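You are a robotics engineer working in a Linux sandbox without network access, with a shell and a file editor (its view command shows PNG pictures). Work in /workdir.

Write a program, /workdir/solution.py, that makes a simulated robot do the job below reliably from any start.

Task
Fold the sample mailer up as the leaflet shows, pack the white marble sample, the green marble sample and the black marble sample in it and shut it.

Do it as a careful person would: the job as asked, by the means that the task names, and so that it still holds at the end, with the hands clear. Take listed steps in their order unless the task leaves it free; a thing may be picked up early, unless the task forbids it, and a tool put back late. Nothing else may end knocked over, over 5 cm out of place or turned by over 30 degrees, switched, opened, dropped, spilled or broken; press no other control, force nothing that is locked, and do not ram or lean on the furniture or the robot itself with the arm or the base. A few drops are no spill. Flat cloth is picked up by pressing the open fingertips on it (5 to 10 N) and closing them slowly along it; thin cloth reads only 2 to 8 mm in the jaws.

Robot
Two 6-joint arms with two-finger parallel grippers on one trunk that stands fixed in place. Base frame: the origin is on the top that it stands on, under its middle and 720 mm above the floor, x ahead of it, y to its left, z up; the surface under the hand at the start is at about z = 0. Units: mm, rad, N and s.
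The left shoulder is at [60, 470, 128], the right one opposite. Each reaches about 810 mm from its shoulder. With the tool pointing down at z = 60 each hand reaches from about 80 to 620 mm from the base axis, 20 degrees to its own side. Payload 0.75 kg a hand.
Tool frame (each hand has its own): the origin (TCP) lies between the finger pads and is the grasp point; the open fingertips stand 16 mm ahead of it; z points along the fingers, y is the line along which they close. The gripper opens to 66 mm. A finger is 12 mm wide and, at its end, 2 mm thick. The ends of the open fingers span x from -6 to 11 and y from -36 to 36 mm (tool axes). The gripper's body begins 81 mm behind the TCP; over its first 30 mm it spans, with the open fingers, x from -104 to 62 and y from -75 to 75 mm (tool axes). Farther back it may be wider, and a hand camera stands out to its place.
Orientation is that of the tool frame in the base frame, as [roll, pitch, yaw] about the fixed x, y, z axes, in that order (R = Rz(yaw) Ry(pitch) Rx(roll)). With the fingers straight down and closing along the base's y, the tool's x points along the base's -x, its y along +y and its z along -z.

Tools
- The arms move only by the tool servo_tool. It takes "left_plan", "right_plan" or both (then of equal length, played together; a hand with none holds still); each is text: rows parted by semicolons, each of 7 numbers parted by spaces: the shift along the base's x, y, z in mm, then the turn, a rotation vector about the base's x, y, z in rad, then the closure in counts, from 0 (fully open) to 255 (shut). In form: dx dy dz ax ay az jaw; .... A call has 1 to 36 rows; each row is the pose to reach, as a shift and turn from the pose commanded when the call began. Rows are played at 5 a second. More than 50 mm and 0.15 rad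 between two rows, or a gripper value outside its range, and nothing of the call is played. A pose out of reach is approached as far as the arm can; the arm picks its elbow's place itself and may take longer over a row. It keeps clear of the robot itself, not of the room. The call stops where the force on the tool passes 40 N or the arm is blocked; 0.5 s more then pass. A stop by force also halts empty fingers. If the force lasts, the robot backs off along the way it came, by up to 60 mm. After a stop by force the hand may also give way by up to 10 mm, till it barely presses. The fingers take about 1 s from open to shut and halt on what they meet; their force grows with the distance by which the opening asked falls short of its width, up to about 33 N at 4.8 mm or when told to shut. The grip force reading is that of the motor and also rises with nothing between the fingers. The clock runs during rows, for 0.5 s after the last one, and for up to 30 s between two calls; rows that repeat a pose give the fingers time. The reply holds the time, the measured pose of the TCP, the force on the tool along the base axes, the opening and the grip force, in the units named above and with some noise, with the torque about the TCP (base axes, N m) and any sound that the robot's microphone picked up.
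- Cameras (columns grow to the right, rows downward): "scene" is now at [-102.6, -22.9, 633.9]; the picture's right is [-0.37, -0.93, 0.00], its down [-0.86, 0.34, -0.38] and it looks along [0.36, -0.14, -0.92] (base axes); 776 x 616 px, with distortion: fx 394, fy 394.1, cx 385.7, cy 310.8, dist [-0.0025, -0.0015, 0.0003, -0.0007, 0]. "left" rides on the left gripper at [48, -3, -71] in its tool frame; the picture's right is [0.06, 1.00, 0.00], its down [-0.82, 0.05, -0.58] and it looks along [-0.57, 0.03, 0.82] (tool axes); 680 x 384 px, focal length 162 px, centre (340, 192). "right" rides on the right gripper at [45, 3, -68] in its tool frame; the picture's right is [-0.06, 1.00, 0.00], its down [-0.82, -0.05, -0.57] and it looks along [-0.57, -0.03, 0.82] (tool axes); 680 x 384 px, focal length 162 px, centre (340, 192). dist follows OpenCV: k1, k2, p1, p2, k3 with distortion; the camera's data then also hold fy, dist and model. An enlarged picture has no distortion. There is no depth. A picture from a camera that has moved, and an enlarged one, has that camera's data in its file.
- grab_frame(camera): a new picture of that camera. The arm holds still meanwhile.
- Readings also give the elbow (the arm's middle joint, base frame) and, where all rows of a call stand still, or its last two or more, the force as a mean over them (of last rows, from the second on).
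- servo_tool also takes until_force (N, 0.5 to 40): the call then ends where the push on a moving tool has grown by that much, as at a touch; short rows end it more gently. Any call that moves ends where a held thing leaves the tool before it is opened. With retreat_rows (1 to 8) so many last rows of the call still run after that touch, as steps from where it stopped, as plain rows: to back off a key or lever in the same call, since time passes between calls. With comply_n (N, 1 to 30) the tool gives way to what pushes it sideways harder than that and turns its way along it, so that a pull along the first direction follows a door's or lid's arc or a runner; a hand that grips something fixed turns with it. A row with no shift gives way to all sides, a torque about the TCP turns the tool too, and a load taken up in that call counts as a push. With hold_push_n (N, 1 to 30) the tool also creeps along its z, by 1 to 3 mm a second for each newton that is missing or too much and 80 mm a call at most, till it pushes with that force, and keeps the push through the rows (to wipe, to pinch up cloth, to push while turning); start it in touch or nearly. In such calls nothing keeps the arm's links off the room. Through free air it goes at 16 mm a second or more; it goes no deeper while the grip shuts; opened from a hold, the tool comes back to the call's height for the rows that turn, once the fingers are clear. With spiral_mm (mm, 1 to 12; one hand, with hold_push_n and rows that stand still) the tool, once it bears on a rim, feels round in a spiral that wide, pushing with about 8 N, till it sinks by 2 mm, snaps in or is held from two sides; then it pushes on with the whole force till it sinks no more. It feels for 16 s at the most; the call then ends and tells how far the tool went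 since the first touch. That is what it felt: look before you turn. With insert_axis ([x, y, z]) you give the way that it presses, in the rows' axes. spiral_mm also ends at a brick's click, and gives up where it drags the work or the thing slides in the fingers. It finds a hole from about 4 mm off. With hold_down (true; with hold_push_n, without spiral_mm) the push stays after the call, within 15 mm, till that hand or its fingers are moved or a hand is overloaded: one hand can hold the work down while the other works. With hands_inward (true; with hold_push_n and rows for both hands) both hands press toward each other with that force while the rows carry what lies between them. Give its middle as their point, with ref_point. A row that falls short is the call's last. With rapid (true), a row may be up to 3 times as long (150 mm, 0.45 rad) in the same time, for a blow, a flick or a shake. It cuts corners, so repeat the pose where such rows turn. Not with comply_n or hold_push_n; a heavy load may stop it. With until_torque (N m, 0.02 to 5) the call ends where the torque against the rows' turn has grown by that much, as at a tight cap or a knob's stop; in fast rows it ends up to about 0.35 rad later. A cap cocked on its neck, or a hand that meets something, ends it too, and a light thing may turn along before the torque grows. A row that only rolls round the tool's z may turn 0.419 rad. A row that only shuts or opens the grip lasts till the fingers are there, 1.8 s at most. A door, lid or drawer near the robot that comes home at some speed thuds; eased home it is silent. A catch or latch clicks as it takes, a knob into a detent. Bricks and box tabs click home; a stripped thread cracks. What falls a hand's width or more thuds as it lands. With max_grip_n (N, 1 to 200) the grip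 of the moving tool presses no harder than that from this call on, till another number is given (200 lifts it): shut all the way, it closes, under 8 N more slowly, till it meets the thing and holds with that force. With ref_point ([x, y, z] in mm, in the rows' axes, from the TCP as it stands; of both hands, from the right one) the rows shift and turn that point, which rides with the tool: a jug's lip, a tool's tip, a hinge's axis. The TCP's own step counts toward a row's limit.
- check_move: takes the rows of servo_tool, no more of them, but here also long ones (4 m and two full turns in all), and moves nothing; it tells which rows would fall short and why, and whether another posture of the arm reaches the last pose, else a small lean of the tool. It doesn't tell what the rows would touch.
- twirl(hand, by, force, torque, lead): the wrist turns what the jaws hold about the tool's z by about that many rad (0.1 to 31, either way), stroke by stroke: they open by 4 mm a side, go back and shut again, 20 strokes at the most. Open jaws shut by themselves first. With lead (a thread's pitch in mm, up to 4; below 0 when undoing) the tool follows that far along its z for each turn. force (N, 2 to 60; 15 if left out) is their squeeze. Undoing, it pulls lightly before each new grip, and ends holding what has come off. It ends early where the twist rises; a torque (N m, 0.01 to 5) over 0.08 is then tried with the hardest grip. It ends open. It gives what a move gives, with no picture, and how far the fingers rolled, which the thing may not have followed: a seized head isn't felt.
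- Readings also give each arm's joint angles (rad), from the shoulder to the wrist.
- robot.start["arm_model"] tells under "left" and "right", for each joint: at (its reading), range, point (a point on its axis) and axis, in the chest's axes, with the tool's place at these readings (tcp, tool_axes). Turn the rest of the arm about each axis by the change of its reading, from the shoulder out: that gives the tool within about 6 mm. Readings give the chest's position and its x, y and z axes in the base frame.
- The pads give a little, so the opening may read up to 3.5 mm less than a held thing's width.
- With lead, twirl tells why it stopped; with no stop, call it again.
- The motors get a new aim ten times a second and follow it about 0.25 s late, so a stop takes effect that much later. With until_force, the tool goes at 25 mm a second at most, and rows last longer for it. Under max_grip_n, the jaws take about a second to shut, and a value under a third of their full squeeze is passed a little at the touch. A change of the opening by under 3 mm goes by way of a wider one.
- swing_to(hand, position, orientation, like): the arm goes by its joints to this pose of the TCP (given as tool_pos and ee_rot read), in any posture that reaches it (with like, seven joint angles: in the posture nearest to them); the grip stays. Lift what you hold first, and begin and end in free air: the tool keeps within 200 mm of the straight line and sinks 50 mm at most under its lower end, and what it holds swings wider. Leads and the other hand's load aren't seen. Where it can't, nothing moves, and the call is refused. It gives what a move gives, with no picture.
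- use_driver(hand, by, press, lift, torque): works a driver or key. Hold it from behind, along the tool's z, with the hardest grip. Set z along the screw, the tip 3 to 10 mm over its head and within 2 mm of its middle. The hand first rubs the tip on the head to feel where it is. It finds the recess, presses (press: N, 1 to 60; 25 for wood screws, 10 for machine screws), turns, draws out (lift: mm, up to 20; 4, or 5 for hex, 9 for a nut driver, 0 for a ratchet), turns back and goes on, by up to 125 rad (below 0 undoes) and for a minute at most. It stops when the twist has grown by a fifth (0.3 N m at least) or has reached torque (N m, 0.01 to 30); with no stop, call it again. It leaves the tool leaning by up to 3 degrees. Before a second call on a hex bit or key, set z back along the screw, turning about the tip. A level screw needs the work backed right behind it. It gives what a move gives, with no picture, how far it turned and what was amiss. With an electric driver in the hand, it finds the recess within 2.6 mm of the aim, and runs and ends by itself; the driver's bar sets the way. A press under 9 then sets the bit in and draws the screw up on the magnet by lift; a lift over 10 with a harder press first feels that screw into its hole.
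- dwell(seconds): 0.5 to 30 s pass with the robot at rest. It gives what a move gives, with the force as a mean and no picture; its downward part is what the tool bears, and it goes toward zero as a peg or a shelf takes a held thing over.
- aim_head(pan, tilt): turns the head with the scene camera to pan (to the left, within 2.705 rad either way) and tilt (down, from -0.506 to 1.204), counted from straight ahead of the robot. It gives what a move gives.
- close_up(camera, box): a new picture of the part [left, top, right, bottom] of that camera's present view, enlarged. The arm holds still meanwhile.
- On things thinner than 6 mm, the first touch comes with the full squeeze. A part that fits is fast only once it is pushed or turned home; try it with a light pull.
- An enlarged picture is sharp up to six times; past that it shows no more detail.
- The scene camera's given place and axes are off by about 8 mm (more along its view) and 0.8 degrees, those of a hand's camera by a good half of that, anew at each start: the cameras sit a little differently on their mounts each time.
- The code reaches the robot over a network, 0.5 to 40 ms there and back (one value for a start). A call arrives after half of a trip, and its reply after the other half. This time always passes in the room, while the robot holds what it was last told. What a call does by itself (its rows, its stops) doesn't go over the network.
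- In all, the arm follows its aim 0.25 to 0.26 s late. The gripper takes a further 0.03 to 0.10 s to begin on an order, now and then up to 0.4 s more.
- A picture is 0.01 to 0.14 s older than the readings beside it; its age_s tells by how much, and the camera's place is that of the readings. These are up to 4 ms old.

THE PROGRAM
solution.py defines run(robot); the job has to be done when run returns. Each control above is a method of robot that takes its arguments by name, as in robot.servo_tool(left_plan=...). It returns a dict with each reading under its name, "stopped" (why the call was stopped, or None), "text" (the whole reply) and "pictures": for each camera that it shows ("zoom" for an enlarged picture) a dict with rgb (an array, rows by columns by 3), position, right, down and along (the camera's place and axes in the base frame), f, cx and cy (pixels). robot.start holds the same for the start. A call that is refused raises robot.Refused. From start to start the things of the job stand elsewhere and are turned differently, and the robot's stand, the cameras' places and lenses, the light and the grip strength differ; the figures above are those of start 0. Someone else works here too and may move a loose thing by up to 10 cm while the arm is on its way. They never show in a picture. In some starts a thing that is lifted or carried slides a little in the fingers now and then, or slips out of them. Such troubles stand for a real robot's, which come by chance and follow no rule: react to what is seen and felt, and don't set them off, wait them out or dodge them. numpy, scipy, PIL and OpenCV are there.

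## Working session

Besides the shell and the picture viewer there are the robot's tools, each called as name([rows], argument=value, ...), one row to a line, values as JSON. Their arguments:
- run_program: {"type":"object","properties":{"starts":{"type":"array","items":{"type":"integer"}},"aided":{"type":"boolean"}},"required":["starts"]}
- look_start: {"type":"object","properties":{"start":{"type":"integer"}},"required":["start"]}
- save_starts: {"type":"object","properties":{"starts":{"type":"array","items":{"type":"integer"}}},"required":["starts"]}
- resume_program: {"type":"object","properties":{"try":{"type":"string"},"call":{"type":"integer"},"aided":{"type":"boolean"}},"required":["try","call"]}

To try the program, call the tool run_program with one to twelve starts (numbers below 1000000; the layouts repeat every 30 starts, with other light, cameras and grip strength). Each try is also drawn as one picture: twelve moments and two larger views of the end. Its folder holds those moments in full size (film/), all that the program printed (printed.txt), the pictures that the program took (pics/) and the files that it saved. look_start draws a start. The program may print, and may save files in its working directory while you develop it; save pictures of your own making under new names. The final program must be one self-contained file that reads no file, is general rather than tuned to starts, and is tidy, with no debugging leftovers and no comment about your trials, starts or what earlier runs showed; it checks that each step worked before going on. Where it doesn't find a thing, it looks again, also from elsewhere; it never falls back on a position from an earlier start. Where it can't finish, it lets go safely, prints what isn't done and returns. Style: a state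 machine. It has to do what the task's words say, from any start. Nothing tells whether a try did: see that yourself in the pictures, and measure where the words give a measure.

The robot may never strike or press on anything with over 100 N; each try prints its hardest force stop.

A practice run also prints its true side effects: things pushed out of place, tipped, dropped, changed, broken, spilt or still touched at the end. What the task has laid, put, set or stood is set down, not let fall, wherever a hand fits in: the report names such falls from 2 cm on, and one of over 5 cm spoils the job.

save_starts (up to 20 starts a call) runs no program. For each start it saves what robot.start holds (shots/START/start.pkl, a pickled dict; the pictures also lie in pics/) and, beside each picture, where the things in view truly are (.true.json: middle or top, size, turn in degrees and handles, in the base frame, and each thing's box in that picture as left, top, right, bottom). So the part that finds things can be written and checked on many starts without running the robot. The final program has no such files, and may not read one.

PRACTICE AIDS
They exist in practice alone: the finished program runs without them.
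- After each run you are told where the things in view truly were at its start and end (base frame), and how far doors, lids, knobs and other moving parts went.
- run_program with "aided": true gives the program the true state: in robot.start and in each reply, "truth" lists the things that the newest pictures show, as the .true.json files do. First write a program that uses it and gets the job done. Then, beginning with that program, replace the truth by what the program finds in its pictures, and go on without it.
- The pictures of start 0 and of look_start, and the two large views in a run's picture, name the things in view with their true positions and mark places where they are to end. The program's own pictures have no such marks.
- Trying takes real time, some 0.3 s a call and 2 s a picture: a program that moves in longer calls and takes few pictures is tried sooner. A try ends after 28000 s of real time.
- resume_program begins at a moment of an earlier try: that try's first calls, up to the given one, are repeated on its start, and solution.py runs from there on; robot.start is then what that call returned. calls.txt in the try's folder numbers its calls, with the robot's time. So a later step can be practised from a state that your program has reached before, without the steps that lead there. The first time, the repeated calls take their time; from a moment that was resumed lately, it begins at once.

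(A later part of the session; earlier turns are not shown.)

```bash
cd /workdir; ls dev; cat dev/a_base.py
```

```text
014_start18.pkl
014_start28.pkl
L
a_base.py
b_vision.py
c_model.py
cal1.py
cal2.py
dbg.py
dry.py
e1.py
e10.py
e11.py
e12.py
e13.py
e14.py
e15.py
e16.py
e2.py
e3.py
e4.py
e5.py
e6.py
e7.py
e8.py
e9.py
fr.py
geo.py
kin.py
kp.py
kp2.py
lib0.py
lib1.py
mk.sh
mont.py
rect.py
vis0.py
x_fold.py
x_prep.py
"""Fold the sample mailer, pack the three marble samples in it and shut it.

Units are mm, N and, unless a name says otherwise, degrees. The mailer's frame has its origin under the
middle of the base panel, with u toward the lid, v to the left and z up.
"""
import cv2
import numpy as np
from scipy.spatial.transform import Rotation

HANDS = ('left', 'right')
SIDE = {'left': 1, 'right': -1}
OTHER = {'left': 'right', 'right': 'left'}
DOWN = np.diag([-1., 1., -1.])
OPEN, SHUT = 66., 0.
TIP_AHEAD = 16.
SLIDING_FRICTION = .55


class Failed(Exception):
    """A step did not work."""


# ---------------------------------------------------------------- geometry

def vec(*values):
    return np.array(values, float)


def turn(rotvec):
    return cv2.Rodrigues(np.asarray(rotvec, float))[0]


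def turn_of(matrix):
    return Rotation.from_matrix(matrix).as_rotvec()


def rot_x(angle):
    return turn([np.radians(angle), 0, 0])


def rot_y(angle):
    return turn([0, np.radians(angle), 0])


def rot_z(angle):
    return turn([0, 0, np.radians(angle)])


def cos(angle):
    return np.cos(np.radians(angle))


def sin(angle):
    return np.sin(np.radians(angle))


def wrap(angle, period=360):
    return (angle + period / 2) % period - period / 2


def norm(vector):
    return float(np.linalg.norm(vector))


def leaning(lean, toward, roll=0):
    """Tool axes whose fingers point down and, by `lean`, toward the heading `toward`.

    With no roll the fingers close in the plane of the lean.
    """
    return rot_z(toward) @ rot_y(-lean) @ rot_z(roll + 90) @ DOWN


class Frame:
    """A place on the table."""

    def __init__(self, x=0., y=0., yaw=0.):
        self.x, self.y, self.yaw = x, y, yaw
        self.origin, self.axes = vec(x, y, 0), rot_z(yaw)

    def world(self, points):
        return np.asarray(points, float) @ self.axes.T + self.origin

    def local(self, points):
        return (np.asarray(points, float) - self.origin) @ self.axes

    def moved(self, step):
        return Frame(self.x + step[0], self.y + step[1], self.yaw + step[2])


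# ---------------------------------------------------------------- arms

class Pose:
    """Where the point between the fingertips is to be, the opening, and the force it is to put forth."""

    def __init__(self, at=None, axes=None, gap=None, push=(0, 0, 0)):
        self.at = None if at is None else np.array(at, float)
        self.axes, self.gap, self.push = axes, gap, np.array(push, float)

    def after(self, last, frame):
        return Pose(last.at if self.at is None else frame.world(self.at),
                    last.axes if self.axes is None else frame.axes @ self.axes,
                    last.gap if self.gap is None else self.gap, frame.axes @ self.push)

    def toward(self, goal, share):
        return Pose(self.at + share * (goal.at - self.at),
                    turn(share * turn_of(goal.axes @ self.axes.T)) @ self.axes,
                    self.gap + share * (goal.gap - self.gap), self.push + share * (goal.push - self.push))


class Arm:
    """An arm's kinematics, its calibration and what it was last told."""
    JOINTS = [0, 1, 3, 4, 5, 6]
    STIFFNESS = vec(72, 200, 130, 40, 110, 10)

    def __init__(self, hand, start):
        model, chest = start['arm_model'][hand], vec(0, 0, 128)
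        self.hand = hand
        self.zero = np.array(model['at'])[self.JOINTS]
        self.range = np.array(model['range'])[self.JOINTS]
        self.points = np.array(model['point'])[self.JOINTS] + chest
        self.shafts = np.array(model['axis'])[self.JOINTS]
        self.shafts /= np.linalg.norm(self.shafts, axis=1)[:, None]
        self.tcp = np.array(model['tcp']) + chest
        self.tool = Rotation.from_matrix(np.array(model['tool_axes']).T).as_matrix()
        self.joint_error, self.shift, self.mount = np.zeros(6), np.zeros(3), np.zeros(6)
        self.heading = np.zeros(6)
        self.read(start)
        self.rebase(self.gap)

    def read(self, reply):
        key = self.hand + '_'
        self.read_at = vec(*reply[key + 'tool_pos'])
        self.read_axes = Rotation.from_euler('xyz', reply[key + 'ee_rot']).as_matrix()
        self.joints = np.array(reply[key + 'joint angles'])[self.JOINTS]
        self.force = vec(*reply[key + 'contact_force'])
        self.gap = reply[key + 'finger_gap']
        self.correct()

    def correct(self):
        """Work out where the fingertips truly are."""
        at, axes, _ = self.forward(self.joints)
        true_at, true_axes, _ = self.forward(self.joints + self.joint_error)
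        self.axes = true_axes @ axes.T @ self.read_axes
        self.at = self.read_at + true_at - at + self.shift + TIP_AHEAD * self.axes[:, 2]

    def rebase(self, gap):
        """Take the measured pose as the commanded one, as the robot does after a stop."""
        self.told = self.read_at, self.read_axes
        self.goal = Pose(self.at, self.axes, gap)
        self.bias = np.zeros(6)
        self.unsure = True

    def forward(self, joints):
        axes, offset, points, shafts = np.eye(3), np.zeros(3), [], []
        for point, shaft, angle in zip(self.points, self.shafts, joints - self.zero):
            points.append(axes @ point + offset)
            shafts.append(axes @ shaft)
            step = turn(shaft * angle)
            offset = axes @ (point - step @ point) + offset
            axes = axes @ step
        at, shafts = axes @ self.tcp + offset, np.array(shafts)
        return at, axes @ self.tool, np.vstack([np.cross(shafts, at - np.array(points)).T, shafts.T])

    def inverse(self, at, axes, joints):
        joints = np.array(joints)
        for _ in range(40):
            now, now_axes, jacobian = self.forward(joints)
            miss = np.r_[at - now, 200 * cv2.Rodrigues(axes @ now_axes.T)[0].ravel()]
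            jacobian[3:] *= 200
            step = np.linalg.solve(jacobian.T @ jacobian + 10 * np.eye(6), jacobian.T @ miss)
            size = np.abs(step).max()
            joints += step * min(1, .3 / max(size, 1e-9))
            if size < 2e-5:
                break
        return joints

    def joints_for(self, pose, near):
        """The joint readings at which the fingertips are truly at the pose."""
        at = pose.at - TIP_AHEAD * pose.axes[:, 2] - self.shift
        return self.inverse(at, pose.axes, near + self.joint_error) - self.joint_error

    def lag(self, joints, heading, push):
        """How far the joints stay behind their aim from weight, friction and a push at the tips."""
        _, axes, jacobian = self.forward(joints)
        lever = -(jacobian[2] + np.cross(jacobian[3:].T, -130 * axes[:, 2])[:, 2])
        rising = vec(-4, .024 * lever[1] - 5.2, 2, .1 * lever[3] - 4, .1 * lever[4] - 2.6, -5)
        falling = vec(4, .086 * lever[1] - 6.9, .029 * lever[2] + 8.8, .1 * lever[3] + 4, .1 * lever[4] + 3, 5)
        torque = jacobian[:3].T @ push + jacobian[3:].T @ np.cross(TIP_AHEAD * axes[:, 2], push)
        return ((rising + falling + heading * (rising - falling)) / 2 - torque / self.STIFFNESS) * 1e-3

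    def aims(self, poses):
        """The poses to command so that the fingertips pass through the given ones."""
        joints = rest = self.inverse(self.read_at, self.read_axes, self.joints)
        aims = []
        for pose in poses:
            joints = self.joints_for(pose, joints)
            moving = np.abs(joints - rest) > .0012
            self.heading = np.where(moving, np.sign(joints - rest), self.heading)
            rest = np.where(moving, joints, rest)
            aims.append(self.forward(joints - self.lag(joints, self.heading, pose.push) + self.bias)[:2])
        return aims

    def wrist(self, pose):
        """A pose's lean, as a rotation vector, and its roll in degrees within the wrist's range."""
        along = pose.axes[:, 2]
        lean = np.cross([0, 0, -1], along)
        lean *= np.arccos(np.clip(-along[2], -1, 1)) / max(norm(lean), 1e-9)
        upright = turn(-lean) @ pose.axes @ DOWN
        reach = pose.at - 216 * along - self.points[0]
        heading = np.degrees(np.arctan2(reach[1], reach[0]))
        return lean, heading + wrap(np.degrees(np.arctan2(upright[1, 0], upright[0, 0])) - heading)

    def miss(self):
        """How far each joint is from its goal."""
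        now = self.inverse(self.read_at, self.read_axes, self.joints)
        return self.joints_for(self.goal, now) - now

    def reckon_told(self):
        """In free air, recover the commanded pose from the measured one."""
        now = self.inverse(self.read_at, self.read_axes, self.joints)
        self.told = self.forward(now - self.lag(now, self.heading, np.zeros(3)))[:2]
        self.unsure = False


class Body:
    """The robot's two arms, moved in the calibrated frame."""
    MAX_ROWS = 28

    def __init__(self, robot):
        self.robot = robot
        self.arms = {hand: Arm(hand, robot.start) for hand in HANDS}
        self.heard = ''

    def call(self, control, **arguments):
        reply = getattr(self.robot, control)(**arguments)
        if 'left_tool_pos' in reply:
            for arm in self.arms.values():
                arm.read(reply)
        self.heard += ' '.join(line for line in reply['text'].split('\n') if 'sound' in line.lower())
        return reply

    def swing(self, hand, at, axes):
        """Go by the joints through free air; this also fixes the commanded pose."""
        arm = self.arms[hand]
        pose = Pose(at, axes, arm.goal.gap)
        tcp = pose.at - TIP_AHEAD * axes[:, 2]
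        reply = self.call('swing_to', hand=hand, position=list(tcp),
                          orientation=list(Rotation.from_matrix(axes).as_euler('xyz')))
        arm.rebase(pose.gap)
        if not reply['stopped']:
            arm.told, arm.goal, arm.unsure = (tcp, axes), pose, False

    def move(self, frame=Frame(), step=35, turn_step=5.5, linger=0, options=None, **paths):
        """Take one hand or both through poses given in the frame. False if the robot stopped on the way."""
        paths = {hand: path if isinstance(path, list) else [path] for hand, path in paths.items()}
        rows = {hand: [] for hand in paths}
        last = {hand: self.arms[hand].goal for hand in paths}
        for poses in zip(*paths.values()):
            goals = {hand: pose.after(last[hand], frame) for hand, pose in zip(paths, poses)}
            count = max(max(norm(goal.at - last[hand].at) / step,
                            np.degrees(norm(turn_of(goal.axes @ last[hand].axes.T))) / turn_step,
                            norm(goal.push - last[hand].push) / 5) for hand, goal in goals.items())
            count = max(1, int(np.ceil(count - 1e-6)))
            for hand, goal in goals.items():
                rows[hand] += [last[hand].toward(goal, (k + 1) / count) for k in range(count)]
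            last = goals
        rows = {hand: poses + [poses[-1]] * linger for hand, poses in rows.items()}
        total = len(next(iter(rows.values())))
        return all(self.play({hand: poses[k:k + self.MAX_ROWS] for hand, poses in rows.items()}, options or {})
                   for k in range(0, total, self.MAX_ROWS))

    def play(self, rows, options):
        aims = {hand: [self.arms[hand].told] + self.arms[hand].aims(poses) for hand, poses in rows.items()}
        plans = {hand + '_plan': [] for hand in rows}
        for k in range(len(next(iter(rows.values())))):
            steps = {hand: (aim[k + 1][0] - aim[k][0], turn_of(aim[k + 1][1] @ aim[k][1].T)) for hand, aim in aims.items()}
            parts = 1 + int(max(max(norm(shift) / 48, norm(twist) / .14) for shift, twist in steps.values()))
            for hand, (shift, twist) in steps.items():
                (at, axes), (from_at, from_axes) = aims[hand][0], aims[hand][k]
                for share in np.arange(1, parts + 1) / parts:
                    row = *(from_at + share * shift - at), *turn_of(turn(share * twist) @ from_axes @ axes.T)
                    plans[hand + '_plan'].append(' '.join('%.4f' % x for x in row)
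                                                 + ' %d' % round(255 * np.clip(1 - rows[hand][k].gap / OPEN, 0, 1)))
        reply = self.call('servo_tool', **{key: '; '.join(plan) for key, plan in plans.items()}, **options)
        done = not reply['stopped'] and 'out of reach' not in reply['text']
        for hand, poses in rows.items():
            arm = self.arms[hand]
            if done:
                arm.told, arm.goal = aims[hand][-1], poses[-1]
            else:
                arm.rebase(poses[-1].gap if abs(poses[-1].gap - arm.goal.gap) < 1 else arm.gap)
        return done

    def route(self, hand, frame, pose, height):
        """The way to a pose over the given height, with the wrist kept off its stop."""
        arm = self.arms[hand]
        start, goal = arm.goal, pose.after(arm.goal, frame)
        (lean, roll), (new_lean, new_roll) = arm.wrist(start), arm.wrist(goal)
        way = [Pose((*start.at[:2], max(start.at[2], height)))]
        for share in np.linspace(.2, 1, 5):
            at = start.at + share * (goal.at - start.at)
            axes = turn(lean + share * (new_lean - lean)) @ rot_z(roll + share * (new_roll - roll)) @ DOWN
            way.append(Pose((*at[:2], max(at[2], height)), axes, goal.gap))
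        return way + [Pose(goal.at)]

    def travel(self, frame=Frame(), height=0, **poses):
        """Take one hand or both through free air to poses given in the frame."""
        done = self.move(step=45, turn_step=7, **{hand: self.route(hand, frame, pose, height) for hand, pose in poses.items()})
        self.settle(*poses)
        return done

    def bear(self, force, **places):
        """Slide to places on the table while pressing down, at whatever height the fingertips have met it."""
        paths = {}
        for hand, place in places.items():
            arm = self.arms[hand]
            way = vec(*(place - arm.goal.at)[:2], 0)
            push = force * (SLIDING_FRICTION * way / max(norm(way), 3) - vec(0, 0, 1))
            paths[hand] = [Pose(vec(*arm.goal.at[:2], arm.at[2]) + share * way, push=push) for share in (.2, 1)]
        return self.move(step=12, **paths)

    def touch_down(self, *hands, force=8.):
        """Sink until the fingertips bear on something. False if they meet nothing within 30 mm."""
        arms = [self.arms[hand] for hand in hands]
        tops = [arm.at[2] for arm in arms]
        while all(top - arm.at[2] < 30 for top, arm in zip(tops, arms)):
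            before = [arm.at[2] for arm in arms]
            self.move(**{arm.hand: Pose((*arm.goal.at[:2], arm.at[2] - 1), push=(0, 0, -force)) for arm in arms})
            if all(height - arm.at[2] < .4 and arm.force[2] > 3 for height, arm in zip(before, arms)):
                return True
            for height, arm in zip(before, arms):
                if height - arm.at[2] < .4 and arm.force[2] <= 3:
                    arm.bias += arm.miss()
        return False

    def settle(self, *hands, within=1.2):
        """In free air, take out what the joints' friction has left of the way."""
        for attempt in range(3):
            off = [hand for hand in hands if norm(self.arms[hand].at - self.arms[hand].goal.at) > within]
            for hand in hands:
                arm = self.arms[hand]
                if arm.unsure or (hand in off and norm(arm.at - arm.goal.at) > 4):
                    arm.reckon_told()
                    arm.bias = np.zeros(6)
                elif hand in off and attempt:
                    arm.bias += .7 * arm.miss()
            if not off:
                break
            self.move(**{hand: Pose() for hand in off})
        for hand in hands:
            self.arms[hand].bias = np.zeros(6)

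    def picture(self, camera):
        return self.call('grab_frame', camera=camera)['pictures'][camera]
```

```bash
cd /workdir; cat dev/b_vision.py dev/c_model.py dev/dbg.py
```

```text
# ---------------------------------------------------------------- the mailer's shape

CARD = 3.
WALL_U, WALL_V, LID_U, TUCK_U = 56.6, 88.3, 114.6, 224.2
EAR_V, WING_V, TOP_V, INNER_V, EDGE_V, FRONT_U = 85., 77., 146.3, 153.3, 210.5, -114.8
EAR = [(112.3, 85.8), (110.4, 113.4), (96.7, 138.4), (63.5, 138.4), (59.6, 134.3), (59.6, 85.8)]
WING = [(217.3, 77.8), (200.3, 126.6), (163.7, 126.6), (148, 117), (138, 109.5), (129, 101.5), (122.5, 93),
        (118.5, 85), (117, 77.8)]
TUCK = [(275.3, 50.5), (273.5, 58.8), (268.8, 66), (261, 71), (252.5, 72.7), (TUCK_U, 72.7)]
INNER = [(53.5, INNER_V), (50.3, EDGE_V), (40.7, EDGE_V), (39, 213.3), (20.5, 213.3), (18.8, EDGE_V)]
FRONT = [(FRONT_U, 85.8), (FRONT_U, 10.8), (-109.5, 9.3), (-105.6, 5.4)]


def mirror_u(points):
    return [(-u, v) for u, v in points[::-1]]


def mirror_v(points):
    return [(u, -v) for u, v in points[::-1]]


def both_v(points):
    return points + mirror_v(points)


SIDE_FLAP = [(WALL_U, WALL_V), (58, 95), (58, 147.8), (53.8, 147.8)] + INNER
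OUTLINE = np.array(both_v(TUCK + [(TUCK_U, 77.8)] + WING + [(LID_U, 77.8), (LID_U, 85.8)] + EAR + SIDE_FLAP
                          + mirror_u(SIDE_FLAP) + mirror_u(EAR) + FRONT))
SLOTS = [np.array([(a, c), (a, d), (b, d), (b, c)]) for a, b in ((17.8, 41.7), (-41.7, -17.8))
         for c, d in ((80, 84.7), (-84.7, -80))]


def rim(polygon, spacing, shortest=9., outward=1):
    """Points along a polygon's sides, with the sides' outward normals."""
    polygon = np.asarray(polygon, float)
    following = np.roll(polygon, -1, 0)
    sense = outward * np.sign(np.sum(polygon[:, 0] * following[:, 1] - polygon[:, 1] * following[:, 0]))
    points, normals = [], []
    for a, b in zip(polygon, following):
        length = norm(b - a)
        if length >= shortest:
            along, count = (b - a) / length, max(1, int((length - 3) / spacing))
            points += [a + along * (1.5 + (k + .5) / count * (length - 3)) for k in range(count)]
            normals += [sense * vec(along[1], -along[0])] * count
    return np.array(points), np.array(normals)


def flat_edges():
    """Points and normals of the edges at which the flat blank shows against the table."""
    points, normals = rim(OUTLINE, 4)
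    seen = (np.abs(np.abs(points[:, 0]) - 58.8) > 2) | (np.abs(points[:, 1]) > 140)
    parts = [(points[seen], normals[seen])] + [rim(slot, 4, 4, -1) for slot in SLOTS]
    points, normals = (np.vstack(part) for part in zip(*parts))
    return np.c_[points, np.full(len(points), CARD)], np.c_[normals, np.zeros(len(points))]


FLAT_EDGES = flat_edges()


# ---------------------------------------------------------------- pictures

class View:
    """A picture with the lens and the place of its camera."""

    def __init__(self, picture, at=None, axes=None):
        self.picture, self.rgb = picture, picture['rgb']
        self.at = vec(*picture['position']) if at is None else at
        if axes is None:
            axes = Rotation.from_matrix(np.array([picture['right'], picture['down'], picture['along']]).T).as_matrix()
        self.axes = axes
        self.focal = vec(picture['f'], picture.get('fy', picture['f']))
        self.centre = vec(picture['cx'], picture['cy'])

    def pixels(self, points):
        seen = (np.asarray(points, float) - self.at) @ self.axes
        flat = seen[..., :2] / np.maximum(seen[..., 2:], 1e-3)
        if self.picture.get('dist') is not None:
            k1, k2, p1, p2, k3 = self.picture['dist']
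            a, b, r = flat[..., :1], flat[..., 1:], np.minimum((flat ** 2).sum(-1, keepdims=True), 2.5)
            flat = flat * (1 + k1 * r + k2 * r ** 2 + k3 * r ** 3) + np.concatenate(
                [2 * p1 * a * b + p2 * (r + 2 * a * a), p1 * (r + 2 * b * b) + 2 * p2 * a * b], -1)
        return flat * self.focal + self.centre

    def inside(self, pixels, margin=3):
        return ((pixels > margin) & (pixels < vec(*self.rgb.shape[1::-1]) - margin)).all(-1)

    def moved(self, step):
        """The same picture from a camera shifted (mm) and turned (mrad) by the step."""
        return View(self.picture, self.at + step[:3], turn(step[3:] * 1e-3) @ self.axes)

    def carried(self, old, new):
        """The same picture from a camera that stands to the new frame as this one does to the old."""
        return View(self.picture, new.world(old.local(self.at)), new.axes @ old.axes.T @ self.axes)


def sample(image, pixels):
    """The image's values at the pixels."""
    pixels = np.asarray(pixels, np.float32)
    grid = pixels.reshape(-1, pixels.shape[-2], 2) - .5
    values = cv2.remap(image, grid[..., 0], grid[..., 1], cv2.INTER_LINEAR, borderMode=cv2.BORDER_REPLICATE)
    return values.reshape(pixels.shape[:-1] + image.shape[2:])


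def cardness(rgb):
    """High on the card, lower on the wooden table."""
    colours = rgb.astype(np.float32)
    return cv2.GaussianBlur(1.3 * colours[..., 1] - colours[..., 2], (0, 0), .7)


def edge_normals(view, points, normals, tangents):
    """Where edge points lie in the picture, with the edges' directions and outward normals there."""
    pixels = view.pixels(points)
    along = view.pixels(points + .5 * tangents) - pixels
    along /= np.linalg.norm(along, axis=1)[:, None] + 1e-9
    across = np.c_[along[:, 1], -along[:, 0]]
    across *= np.sign(((view.pixels(points + .5 * normals) - pixels) * across).sum(1) + 1e-12)[:, None]
    return pixels, along, across


def peaks(response, offsets, reach):
    """For each row, the offset and the height of the strongest response near the middle."""
    best = np.clip((response * np.exp(-.5 * (offsets / (.9 * reach)) ** 2)).argmax(1), 1, len(offsets) - 2)
    before, top, after = (response[np.arange(len(best)), best + k] for k in (-1, 0, 1))
    fine = np.clip(.5 * (before - after) / np.minimum(before - 2 * top + after, -1e-6), -1, 1)
    return offsets[best] + .5 * fine, top


def place_camera(view, blank, reaches=(22, 12, 6, 3, 2, 2)):
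    """Fit a camera's place to the flat blank's edges. Returns the view and how many edge points agree."""
    points, normals = blank.world(FLAT_EDGES[0]), FLAT_EDGES[1] @ blank.axes.T
    image = cardness(view.rgb)
    bright = view.rgb.max(-1)
    hidden = cv2.dilate((bright < .42 * np.percentile(bright, 90)).astype(np.uint8), np.ones((5, 5))).astype(np.float32)
    for reach in reaches:
        pixels, along, across = edge_normals(view, points, normals, np.cross(normals, [0, 0, 1.]))
        offsets = np.arange(-reach - 1, reach + 1.01, .5)
        line = pixels[:, None] + offsets[:, None] * across[:, None]
        profile = sum(sample(image, line + k * along[:, None]) for k in (-1, 0, 1)) / 3
        offset, height = peaks(profile[:, :-4] - profile[:, 4:], offsets[2:-2], reach)
        found = pixels + offset[:, None] * across
        good = (view.inside(pixels) & ((points - view.at) @ view.axes[:, 2] > 20) & (height > 5)
                & (sample(hidden, found) < .01))
        if good.sum() < 20:
            return view, 0
        for k in range(6):
            now = view.pixels(points[good])
            miss = ((found[good] - now) * across[good]).sum(1)
            slopes = np.stack([((view.moved(.01 * unit).pixels(points[good]) - now) * across[good]).sum(1) / .01
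                               for unit in np.eye(6)], 1)
            scale = max(.35, reach / 4 * .75 ** k)
            weighted = slopes.T / (1 + (miss / scale) ** 2) ** (2 if k else 1)
            view = view.moved(np.linalg.solve(weighted @ slopes + 1e-3 * scale ** 2 * np.eye(6), weighted @ miss))
    return view, int((np.abs(miss) < .7).sum())


def level_camera(view, blank, reaches):
    """Fit height and tilt of the camera, and the blank's place, taking the camera's x, y and heading as given."""
    fitted, agree = place_camera(view, blank, reaches)
    yaw = np.degrees(turn_of(view.axes @ fitted.axes.T)[2])
    old, new = Frame(*fitted.at[:2]), Frame(*view.at[:2], yaw)
    return fitted.carried(old, new), Frame(*new.world(old.local(blank.origin))[:2], blank.yaw + yaw), agree


def hand_view(arm, picture):
    """A hand camera's picture at the camera's calibrated place."""
    given = View(picture)
    at, axes = (given.at - arm.read_at) @ arm.read_axes, arm.read_axes.T @ given.axes
    return View(picture, arm.at + arm.axes @ (at + arm.mount[:3] - vec(0, 0, TIP_AHEAD)),
                arm.axes @ turn(arm.mount[3:]) @ axes)


def sighting(arm, given, fitted):
    """The linear equations that one located picture gives for joint errors, arm shift and camera mount."""
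    at, axes, jacobian = arm.forward(arm.joints)
    jacobian[:3] += np.cross(jacobian[3:].T, given.at - at).T
    zero = np.zeros((3, 3))
    slopes = np.hstack([jacobian, np.vstack([np.eye(3), zero]), np.block([[axes, zero], [zero, axes]])])
    weights = vec(1, 1, 1, 200, 200, 200)
    return slopes * weights[:, None], np.r_[fitted.at - given.at, turn_of(fitted.axes @ given.axes.T)] * weights


def calibrate(arm, sightings):
    """Solve the sightings for the arm's errors. Returns the typical miss in mm."""
    slopes, seen = (np.concatenate(part) for part in zip(*sightings))
    spread = vec(.02, .02, .02, .03, .03, .03, 10, 10, 1.5, 3, 3, 3, .006, .006, .006)
    weights = np.ones(len(seen))
    for _ in range(6):
        weighted = slopes.T * weights
        errors = np.linalg.solve(weighted @ slopes + np.diag(.5 / spread ** 2), weighted @ seen)
        miss = seen - slopes @ errors
        weights = 1 / (1 + (miss / 1.2) ** 2)
    arm.joint_error, arm.shift, arm.mount = errors[:6], errors[6:9], errors[9:]
    arm.correct()
    return 1.48 * float(np.median(np.abs(miss)))


# ---------------------------------------------------------------- the mailer, folded any way

def panel_table():
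    """For each panel: its parent, a point of its crease, the way it points when flat, and its outline."""
    panels = {
        'base': (None, (0, 0), (1, 0), both_v([(WALL_U, WALL_V), (-WALL_U, WALL_V)])),
        'front': ('base', (-WALL_U, 0), (-1, 0), both_v([(-WALL_U, 85.8)] + FRONT)),
        'back': ('base', (WALL_U, 0), (1, 0), both_v([(LID_U, 85.8), (WALL_U, 85.8)])),
        'lid': ('back', (LID_U, 0), (1, 0), both_v([(TUCK_U, 77.8), (LID_U, 77.8)])),
        'tuck': ('lid', (TUCK_U, 0), (1, 0), both_v(TUCK))}
    for hand, side in SIDE.items():
        for name, parent, crease, outline in (
                ('front ear', 'front', EAR_V, mirror_u(EAR)), ('back ear', 'back', EAR_V, EAR),
                ('wing', 'lid', WING_V, WING),
                ('outer', 'base', WALL_V, [(58, WALL_V), (58, TOP_V), (-58, TOP_V), (-58, WALL_V)]),
                ('top', hand + ' outer', TOP_V, [(54, TOP_V), (54, INNER_V), (-54, INNER_V), (-54, TOP_V)]),
                ('inner', hand + ' top', INNER_V, INNER + mirror_u(INNER))):
            panels[hand + ' ' + name] = parent, (0, side * crease), (0, side), [(u, side * v) for u, v in outline]
    return panels


PANELS = panel_table()
NAMES = list(PANELS)
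LAYOUT_CORNER = vec(-130, -230)


def layout_map():
    """The flat blank at a pixel a millimetre, each panel marked with its number, the rest with -1."""
    labels = np.full((460, 420), -1, np.int32)
    for number, (*_, outline) in enumerate(PANELS.values()):
        cv2.fillPoly(labels, [np.round((np.array(outline) - LAYOUT_CORNER) * 8).astype(np.int32)], number, shift=3)
    return labels


LAYOUT = layout_map()


def panel_at(points):
    cells = np.clip(np.round(points[..., :2] - LAYOUT_CORNER), 0, (419, 459)).astype(int)
    return LAYOUT[cells[..., 1], cells[..., 0]]


def edge_table():
    """Points along all edges, with their outward normals, their panels and the panels beyond them."""
    parts = []
    for number, (*_, outline) in enumerate(PANELS.values()):
        points, normals = rim(outline, 4, 8)
        parts.append((points, normals, np.full(len(points), number), panel_at(points + 1.3 * normals)))
    for slot in SLOTS:
        points, normals = rim(slot, 4, 4, -1)
        parts.append((points, normals, np.zeros(len(points), int), np.full(len(points), -1)))
    points, normals, owners, beyond = (np.concatenate(part) for part in zip(*parts))
    beyond[beyond == owners] = -1
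    return np.c_[points, np.full(len(points), CARD / 2)], np.c_[normals, np.zeros(len(points))], owners, beyond


EDGE_POINTS, EDGE_NORMALS, EDGE_OWNERS, EDGE_BEYOND = edge_table()


class Mailer:
    """The mailer's place and the angles of its creases."""

    def __init__(self, frame, angles=None):
        self.frame, self.angles = frame, dict(angles or dict.fromkeys(NAMES[1:], 0.))

    def bent(self, changes):
        return Mailer(self.frame, {**self.angles, **changes})

    def placing(self):
        """For each panel the rotation and the offset that take its flat points to the table's frame."""
        placed = {'base': (self.frame.axes, self.frame.origin)}
        for name, (parent, crease, way, _) in PANELS.items():
            if parent:
                axes, offset = placed[parent]
                step, pivot = turn(np.radians(self.angles[name]) * vec(way[1], -way[0], 0)), vec(*crease, CARD / 2)
                placed[name] = axes @ step, axes @ (pivot - step @ pivot) + offset
        return tuple(np.array(part) for part in zip(*placed.values()))

    def first_hit(self, eye, points):
        """The panel that the ray to each point meets first (-1 for none), and how far before the point."""
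        axes, offsets = self.placing()
        eyes = np.einsum('pij,pi->pj', axes, eye - offsets)[:, None]
        rays = (points - eye) @ axes
        share = (CARD / 2 - eyes[..., 2]) / np.where(np.abs(rays[..., 2]) < 1e-6, 1e-6, rays[..., 2])
        hit = (panel_at(eyes + share[..., None] * rays) == np.arange(len(axes))[:, None]) & (share > 0)
        share = np.where(hit, share, np.inf)
        return np.where(hit.any(0), share.argmin(0), -1), (1 - share.min(0)) * np.linalg.norm(points - eye, axis=1)

    def edges(self, eye):
        """All edge points on the face turned to the eye, with their normals and tangents."""
        axes, offsets = (part[EDGE_OWNERS] for part in self.placing())
        points = np.einsum('nij,nj->ni', axes, EDGE_POINTS) + offsets
        normals = np.einsum('nij,nj->ni', axes, EDGE_NORMALS)
        faces = axes[:, :, 2] * np.sign(((eye - points) * axes[:, :, 2]).sum(1))[:, None]
        return points + CARD / 2 * faces, normals, np.cross(normals, faces), faces

    def in_sight(self, eye):
        """Which edge points the mailer itself does not hide, and which of them stand against the table."""
        points, normals, _, faces = self.edges(eye)
        points = points - CARD / 2 * faces
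        panel, before = self.first_hit(eye, points - 2 * normals)
        seen = (panel == EDGE_OWNERS) | (before < 1)
        panel, before = self.first_hit(eye, points + 4 * normals)
        return seen & (before < 8), panel < 0


def track_flat(view, mailer, reaches=(14, 7, 3, 2)):
    """Fit the mailer's place to the edges that lie on the table. Returns it and how many points agree."""
    image = cardness(view.rgb)
    for reach in reaches:
        points, normals, tangents, _ = mailer.edges(view.at)
        seen, alone = mailer.in_sight(view.at)
        use = seen & (alone | (np.arange(len(seen)) >= len(seen) - 48)) & (EDGE_BEYOND < 0) & (points[:, 2] < 4)
        points, normals, tangents = points[use], normals[use], tangents[use]
        pixels, along, across = edge_normals(view, points, normals, tangents)
        offsets = np.arange(-reach - 1, reach + 1.01, .5)
        line = pixels[:, None] + offsets[:, None] * across[:, None]
        profile = sum(sample(image, line + k * along[:, None]) for k in (-1, 0, 1)) / 3
        offset, height = peaks(profile[:, :-4] - profile[:, 4:], offsets[2:-2], reach)
        good = view.inside(pixels) & (height > 5)
        found, local, frame = (pixels + offset[:, None] * across)[good], mailer.frame.local(points[good]), mailer.frame
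        for k in range(6):
            now = view.pixels(frame.world(local))
            miss = ((found - now) * across[good]).sum(1)
            slopes = np.stack([((view.pixels(frame.moved(.01 * unit).world(local)) - now) * across[good]).sum(1) / .01
                               for unit in np.eye(3)], 1)
            scale = max(.5, reach / 3 * .75 ** k)
            weighted = slopes.T / (1 + (miss / scale) ** 2) ** (2 if k else 1)
            frame = frame.moved(np.linalg.solve(weighted @ slopes + 1e-3 * np.eye(3), weighted @ miss))
        mailer = Mailer(frame, mailer.angles)
    return mailer, int((np.abs(miss) < 1).sum())


# ---- dev only
import pickle, json, time, os
np.set_printoptions(precision=1, suppress=True, linewidth=220)
_log = open('log.txt', 'a')
def log(*a): print('#%d' % Body.n, *a, file=_log, flush=True)
Body.n = 0; Body.truth = None
_call = Body.call
def _c(s, control, **k):
    r = _call(s, control, **k); Body.n += 1
    if r.get('truth'): Body.truth = r['truth']
    if control in ('servo_tool', 'swing_to', 'dwell'):
        odd = [l for l in r['text'].split('\n') if not l.startswith(('time_s', 'left_', 'right_', 'left joints', 'right joints', 'chest', 'head', 'stops so far'))]
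        if odd: log('!!', ' | '.join(odd)[:260])
    return r
Body.call = _c
def show(b, h, tag='', F=None):
    a = b.arms[h]; F = F or Frame()
    log(tag, h[0], 'aim', F.local(a.goal.at), 'err', (a.at - a.goal.at) @ F.axes, 'F', a.force @ F.axes, 'gap', a.gap)
def angles():
    return {''.join(w[0] for w in t['name'].split()[2:]): t['now'] for t in Body.truth or [] if 'now' in t and 'mailer' in t['name']}
def tbox():
    M = [t for t in Body.truth if t['name'] == 'sample mailer']
    return Frame(*M[0]['centre'][:2], M[0]['yaw'] + 90) if M else None
def mark(job, name):
    b = job.body; r = b.robot; b.robot = None
    pickle.dump((Body.n, _plain(job)), open('mark_%s.pkl' % name, 'wb')); b.robot = r; log('MARK', name)
def _plain(o):
    if type(o).__name__ in ('Job', 'Body', 'Arm', 'Pose', 'Frame', 'View', 'Mailer', 'Sample', 'Table'): return ('@', type(o).__name__, _plain(o.__dict__))
    if isinstance(o, dict): return {k: _plain(v) for k, v in o.items()}
    if isinstance(o, list): return [_plain(v) for v in o]
    return o
def _rich(o):
    if isinstance(o, tuple) and len(o) == 3 and isinstance(o[0], str) and o[0] == '@':
        x = object.__new__(globals()[o[1]]); x.__dict__.update(_rich(o[2])); return x
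    if isinstance(o, dict): return {k: _rich(v) for k, v in o.items()}
    if isinstance(o, list): return [_rich(v) for v in o]
    return o
def restore(robot, run, name):
    import glob
    Body.n, j = pickle.load(open(glob.glob('/workdir/runs/%s_*/mark_%s.pkl' % (run, name))[0], 'rb')); j = _rich(j); j.body.robot = robot
    return j
def snap(job, tag='', half=125, at=(20, 0, 40)):
    b = job.body; u, v = job.scene.pixels(job.box.world(at)); hh = half * 616 / 776
    u = min(max(u, half), 775 - half); v = min(max(v, hh), 615 - hh)
    p = b.call('close_up', camera='scene', box=[int(u - half), int(v - hh), int(u + half), int(v + hh)])['pictures']['zoom']
    cv2.imwrite('z%03d.png' % Body.n, p['rgb'][:, :, ::-1]); d = angles(); M = [t for t in Body.truth or [] if t['name'] == 'sample mailer']
    pickle.dump((_plain(View(p, job.scene.at, job.scene.axes)), _plain(job.box), Body.truth, {h: (a.at, a.axes, a.gap) for h, a in b.arms.items()}), open('z%03d.pkl' % Body.n, 'wb'))
    log(tag, [(*m['centre'], m['yaw'] + 90, m['tilt']) for m in M], ' '.join('%s=%.0f' % kv for kv in sorted(d.items()) if abs(kv[1]) > .5))
    return d
_play = Body.play
def _p(s, rows, options):
    d = _play(s, rows, options)
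    with open('loads.pkl', 'ab') as f:
        for h, a in s.arms.items():
            if d and not a.unsure:
                q = a.inverse(a.read_at, a.read_axes, a.joints); qc = a.inverse(*a.told, q); _, R, Jm = a.forward(q)
                pickle.dump(dict(n=Body.n, h=h, moved=h in rows, q=q, qc=qc, head=a.heading.copy(), push=a.goal.push, F=a.force, tau=-(Jm[:3].T @ a.force * 1e-3 + Jm[3:].T @ a.torque), err=a.at - a.goal.at, J=Jm, R=R), f)
    return d
Body.play = _p
_read = Arm.read
def _r(s, reply): s.torque = vec(*reply[s.hand + '_ft_torque']); _read(s, reply)
Arm.read = _r
```

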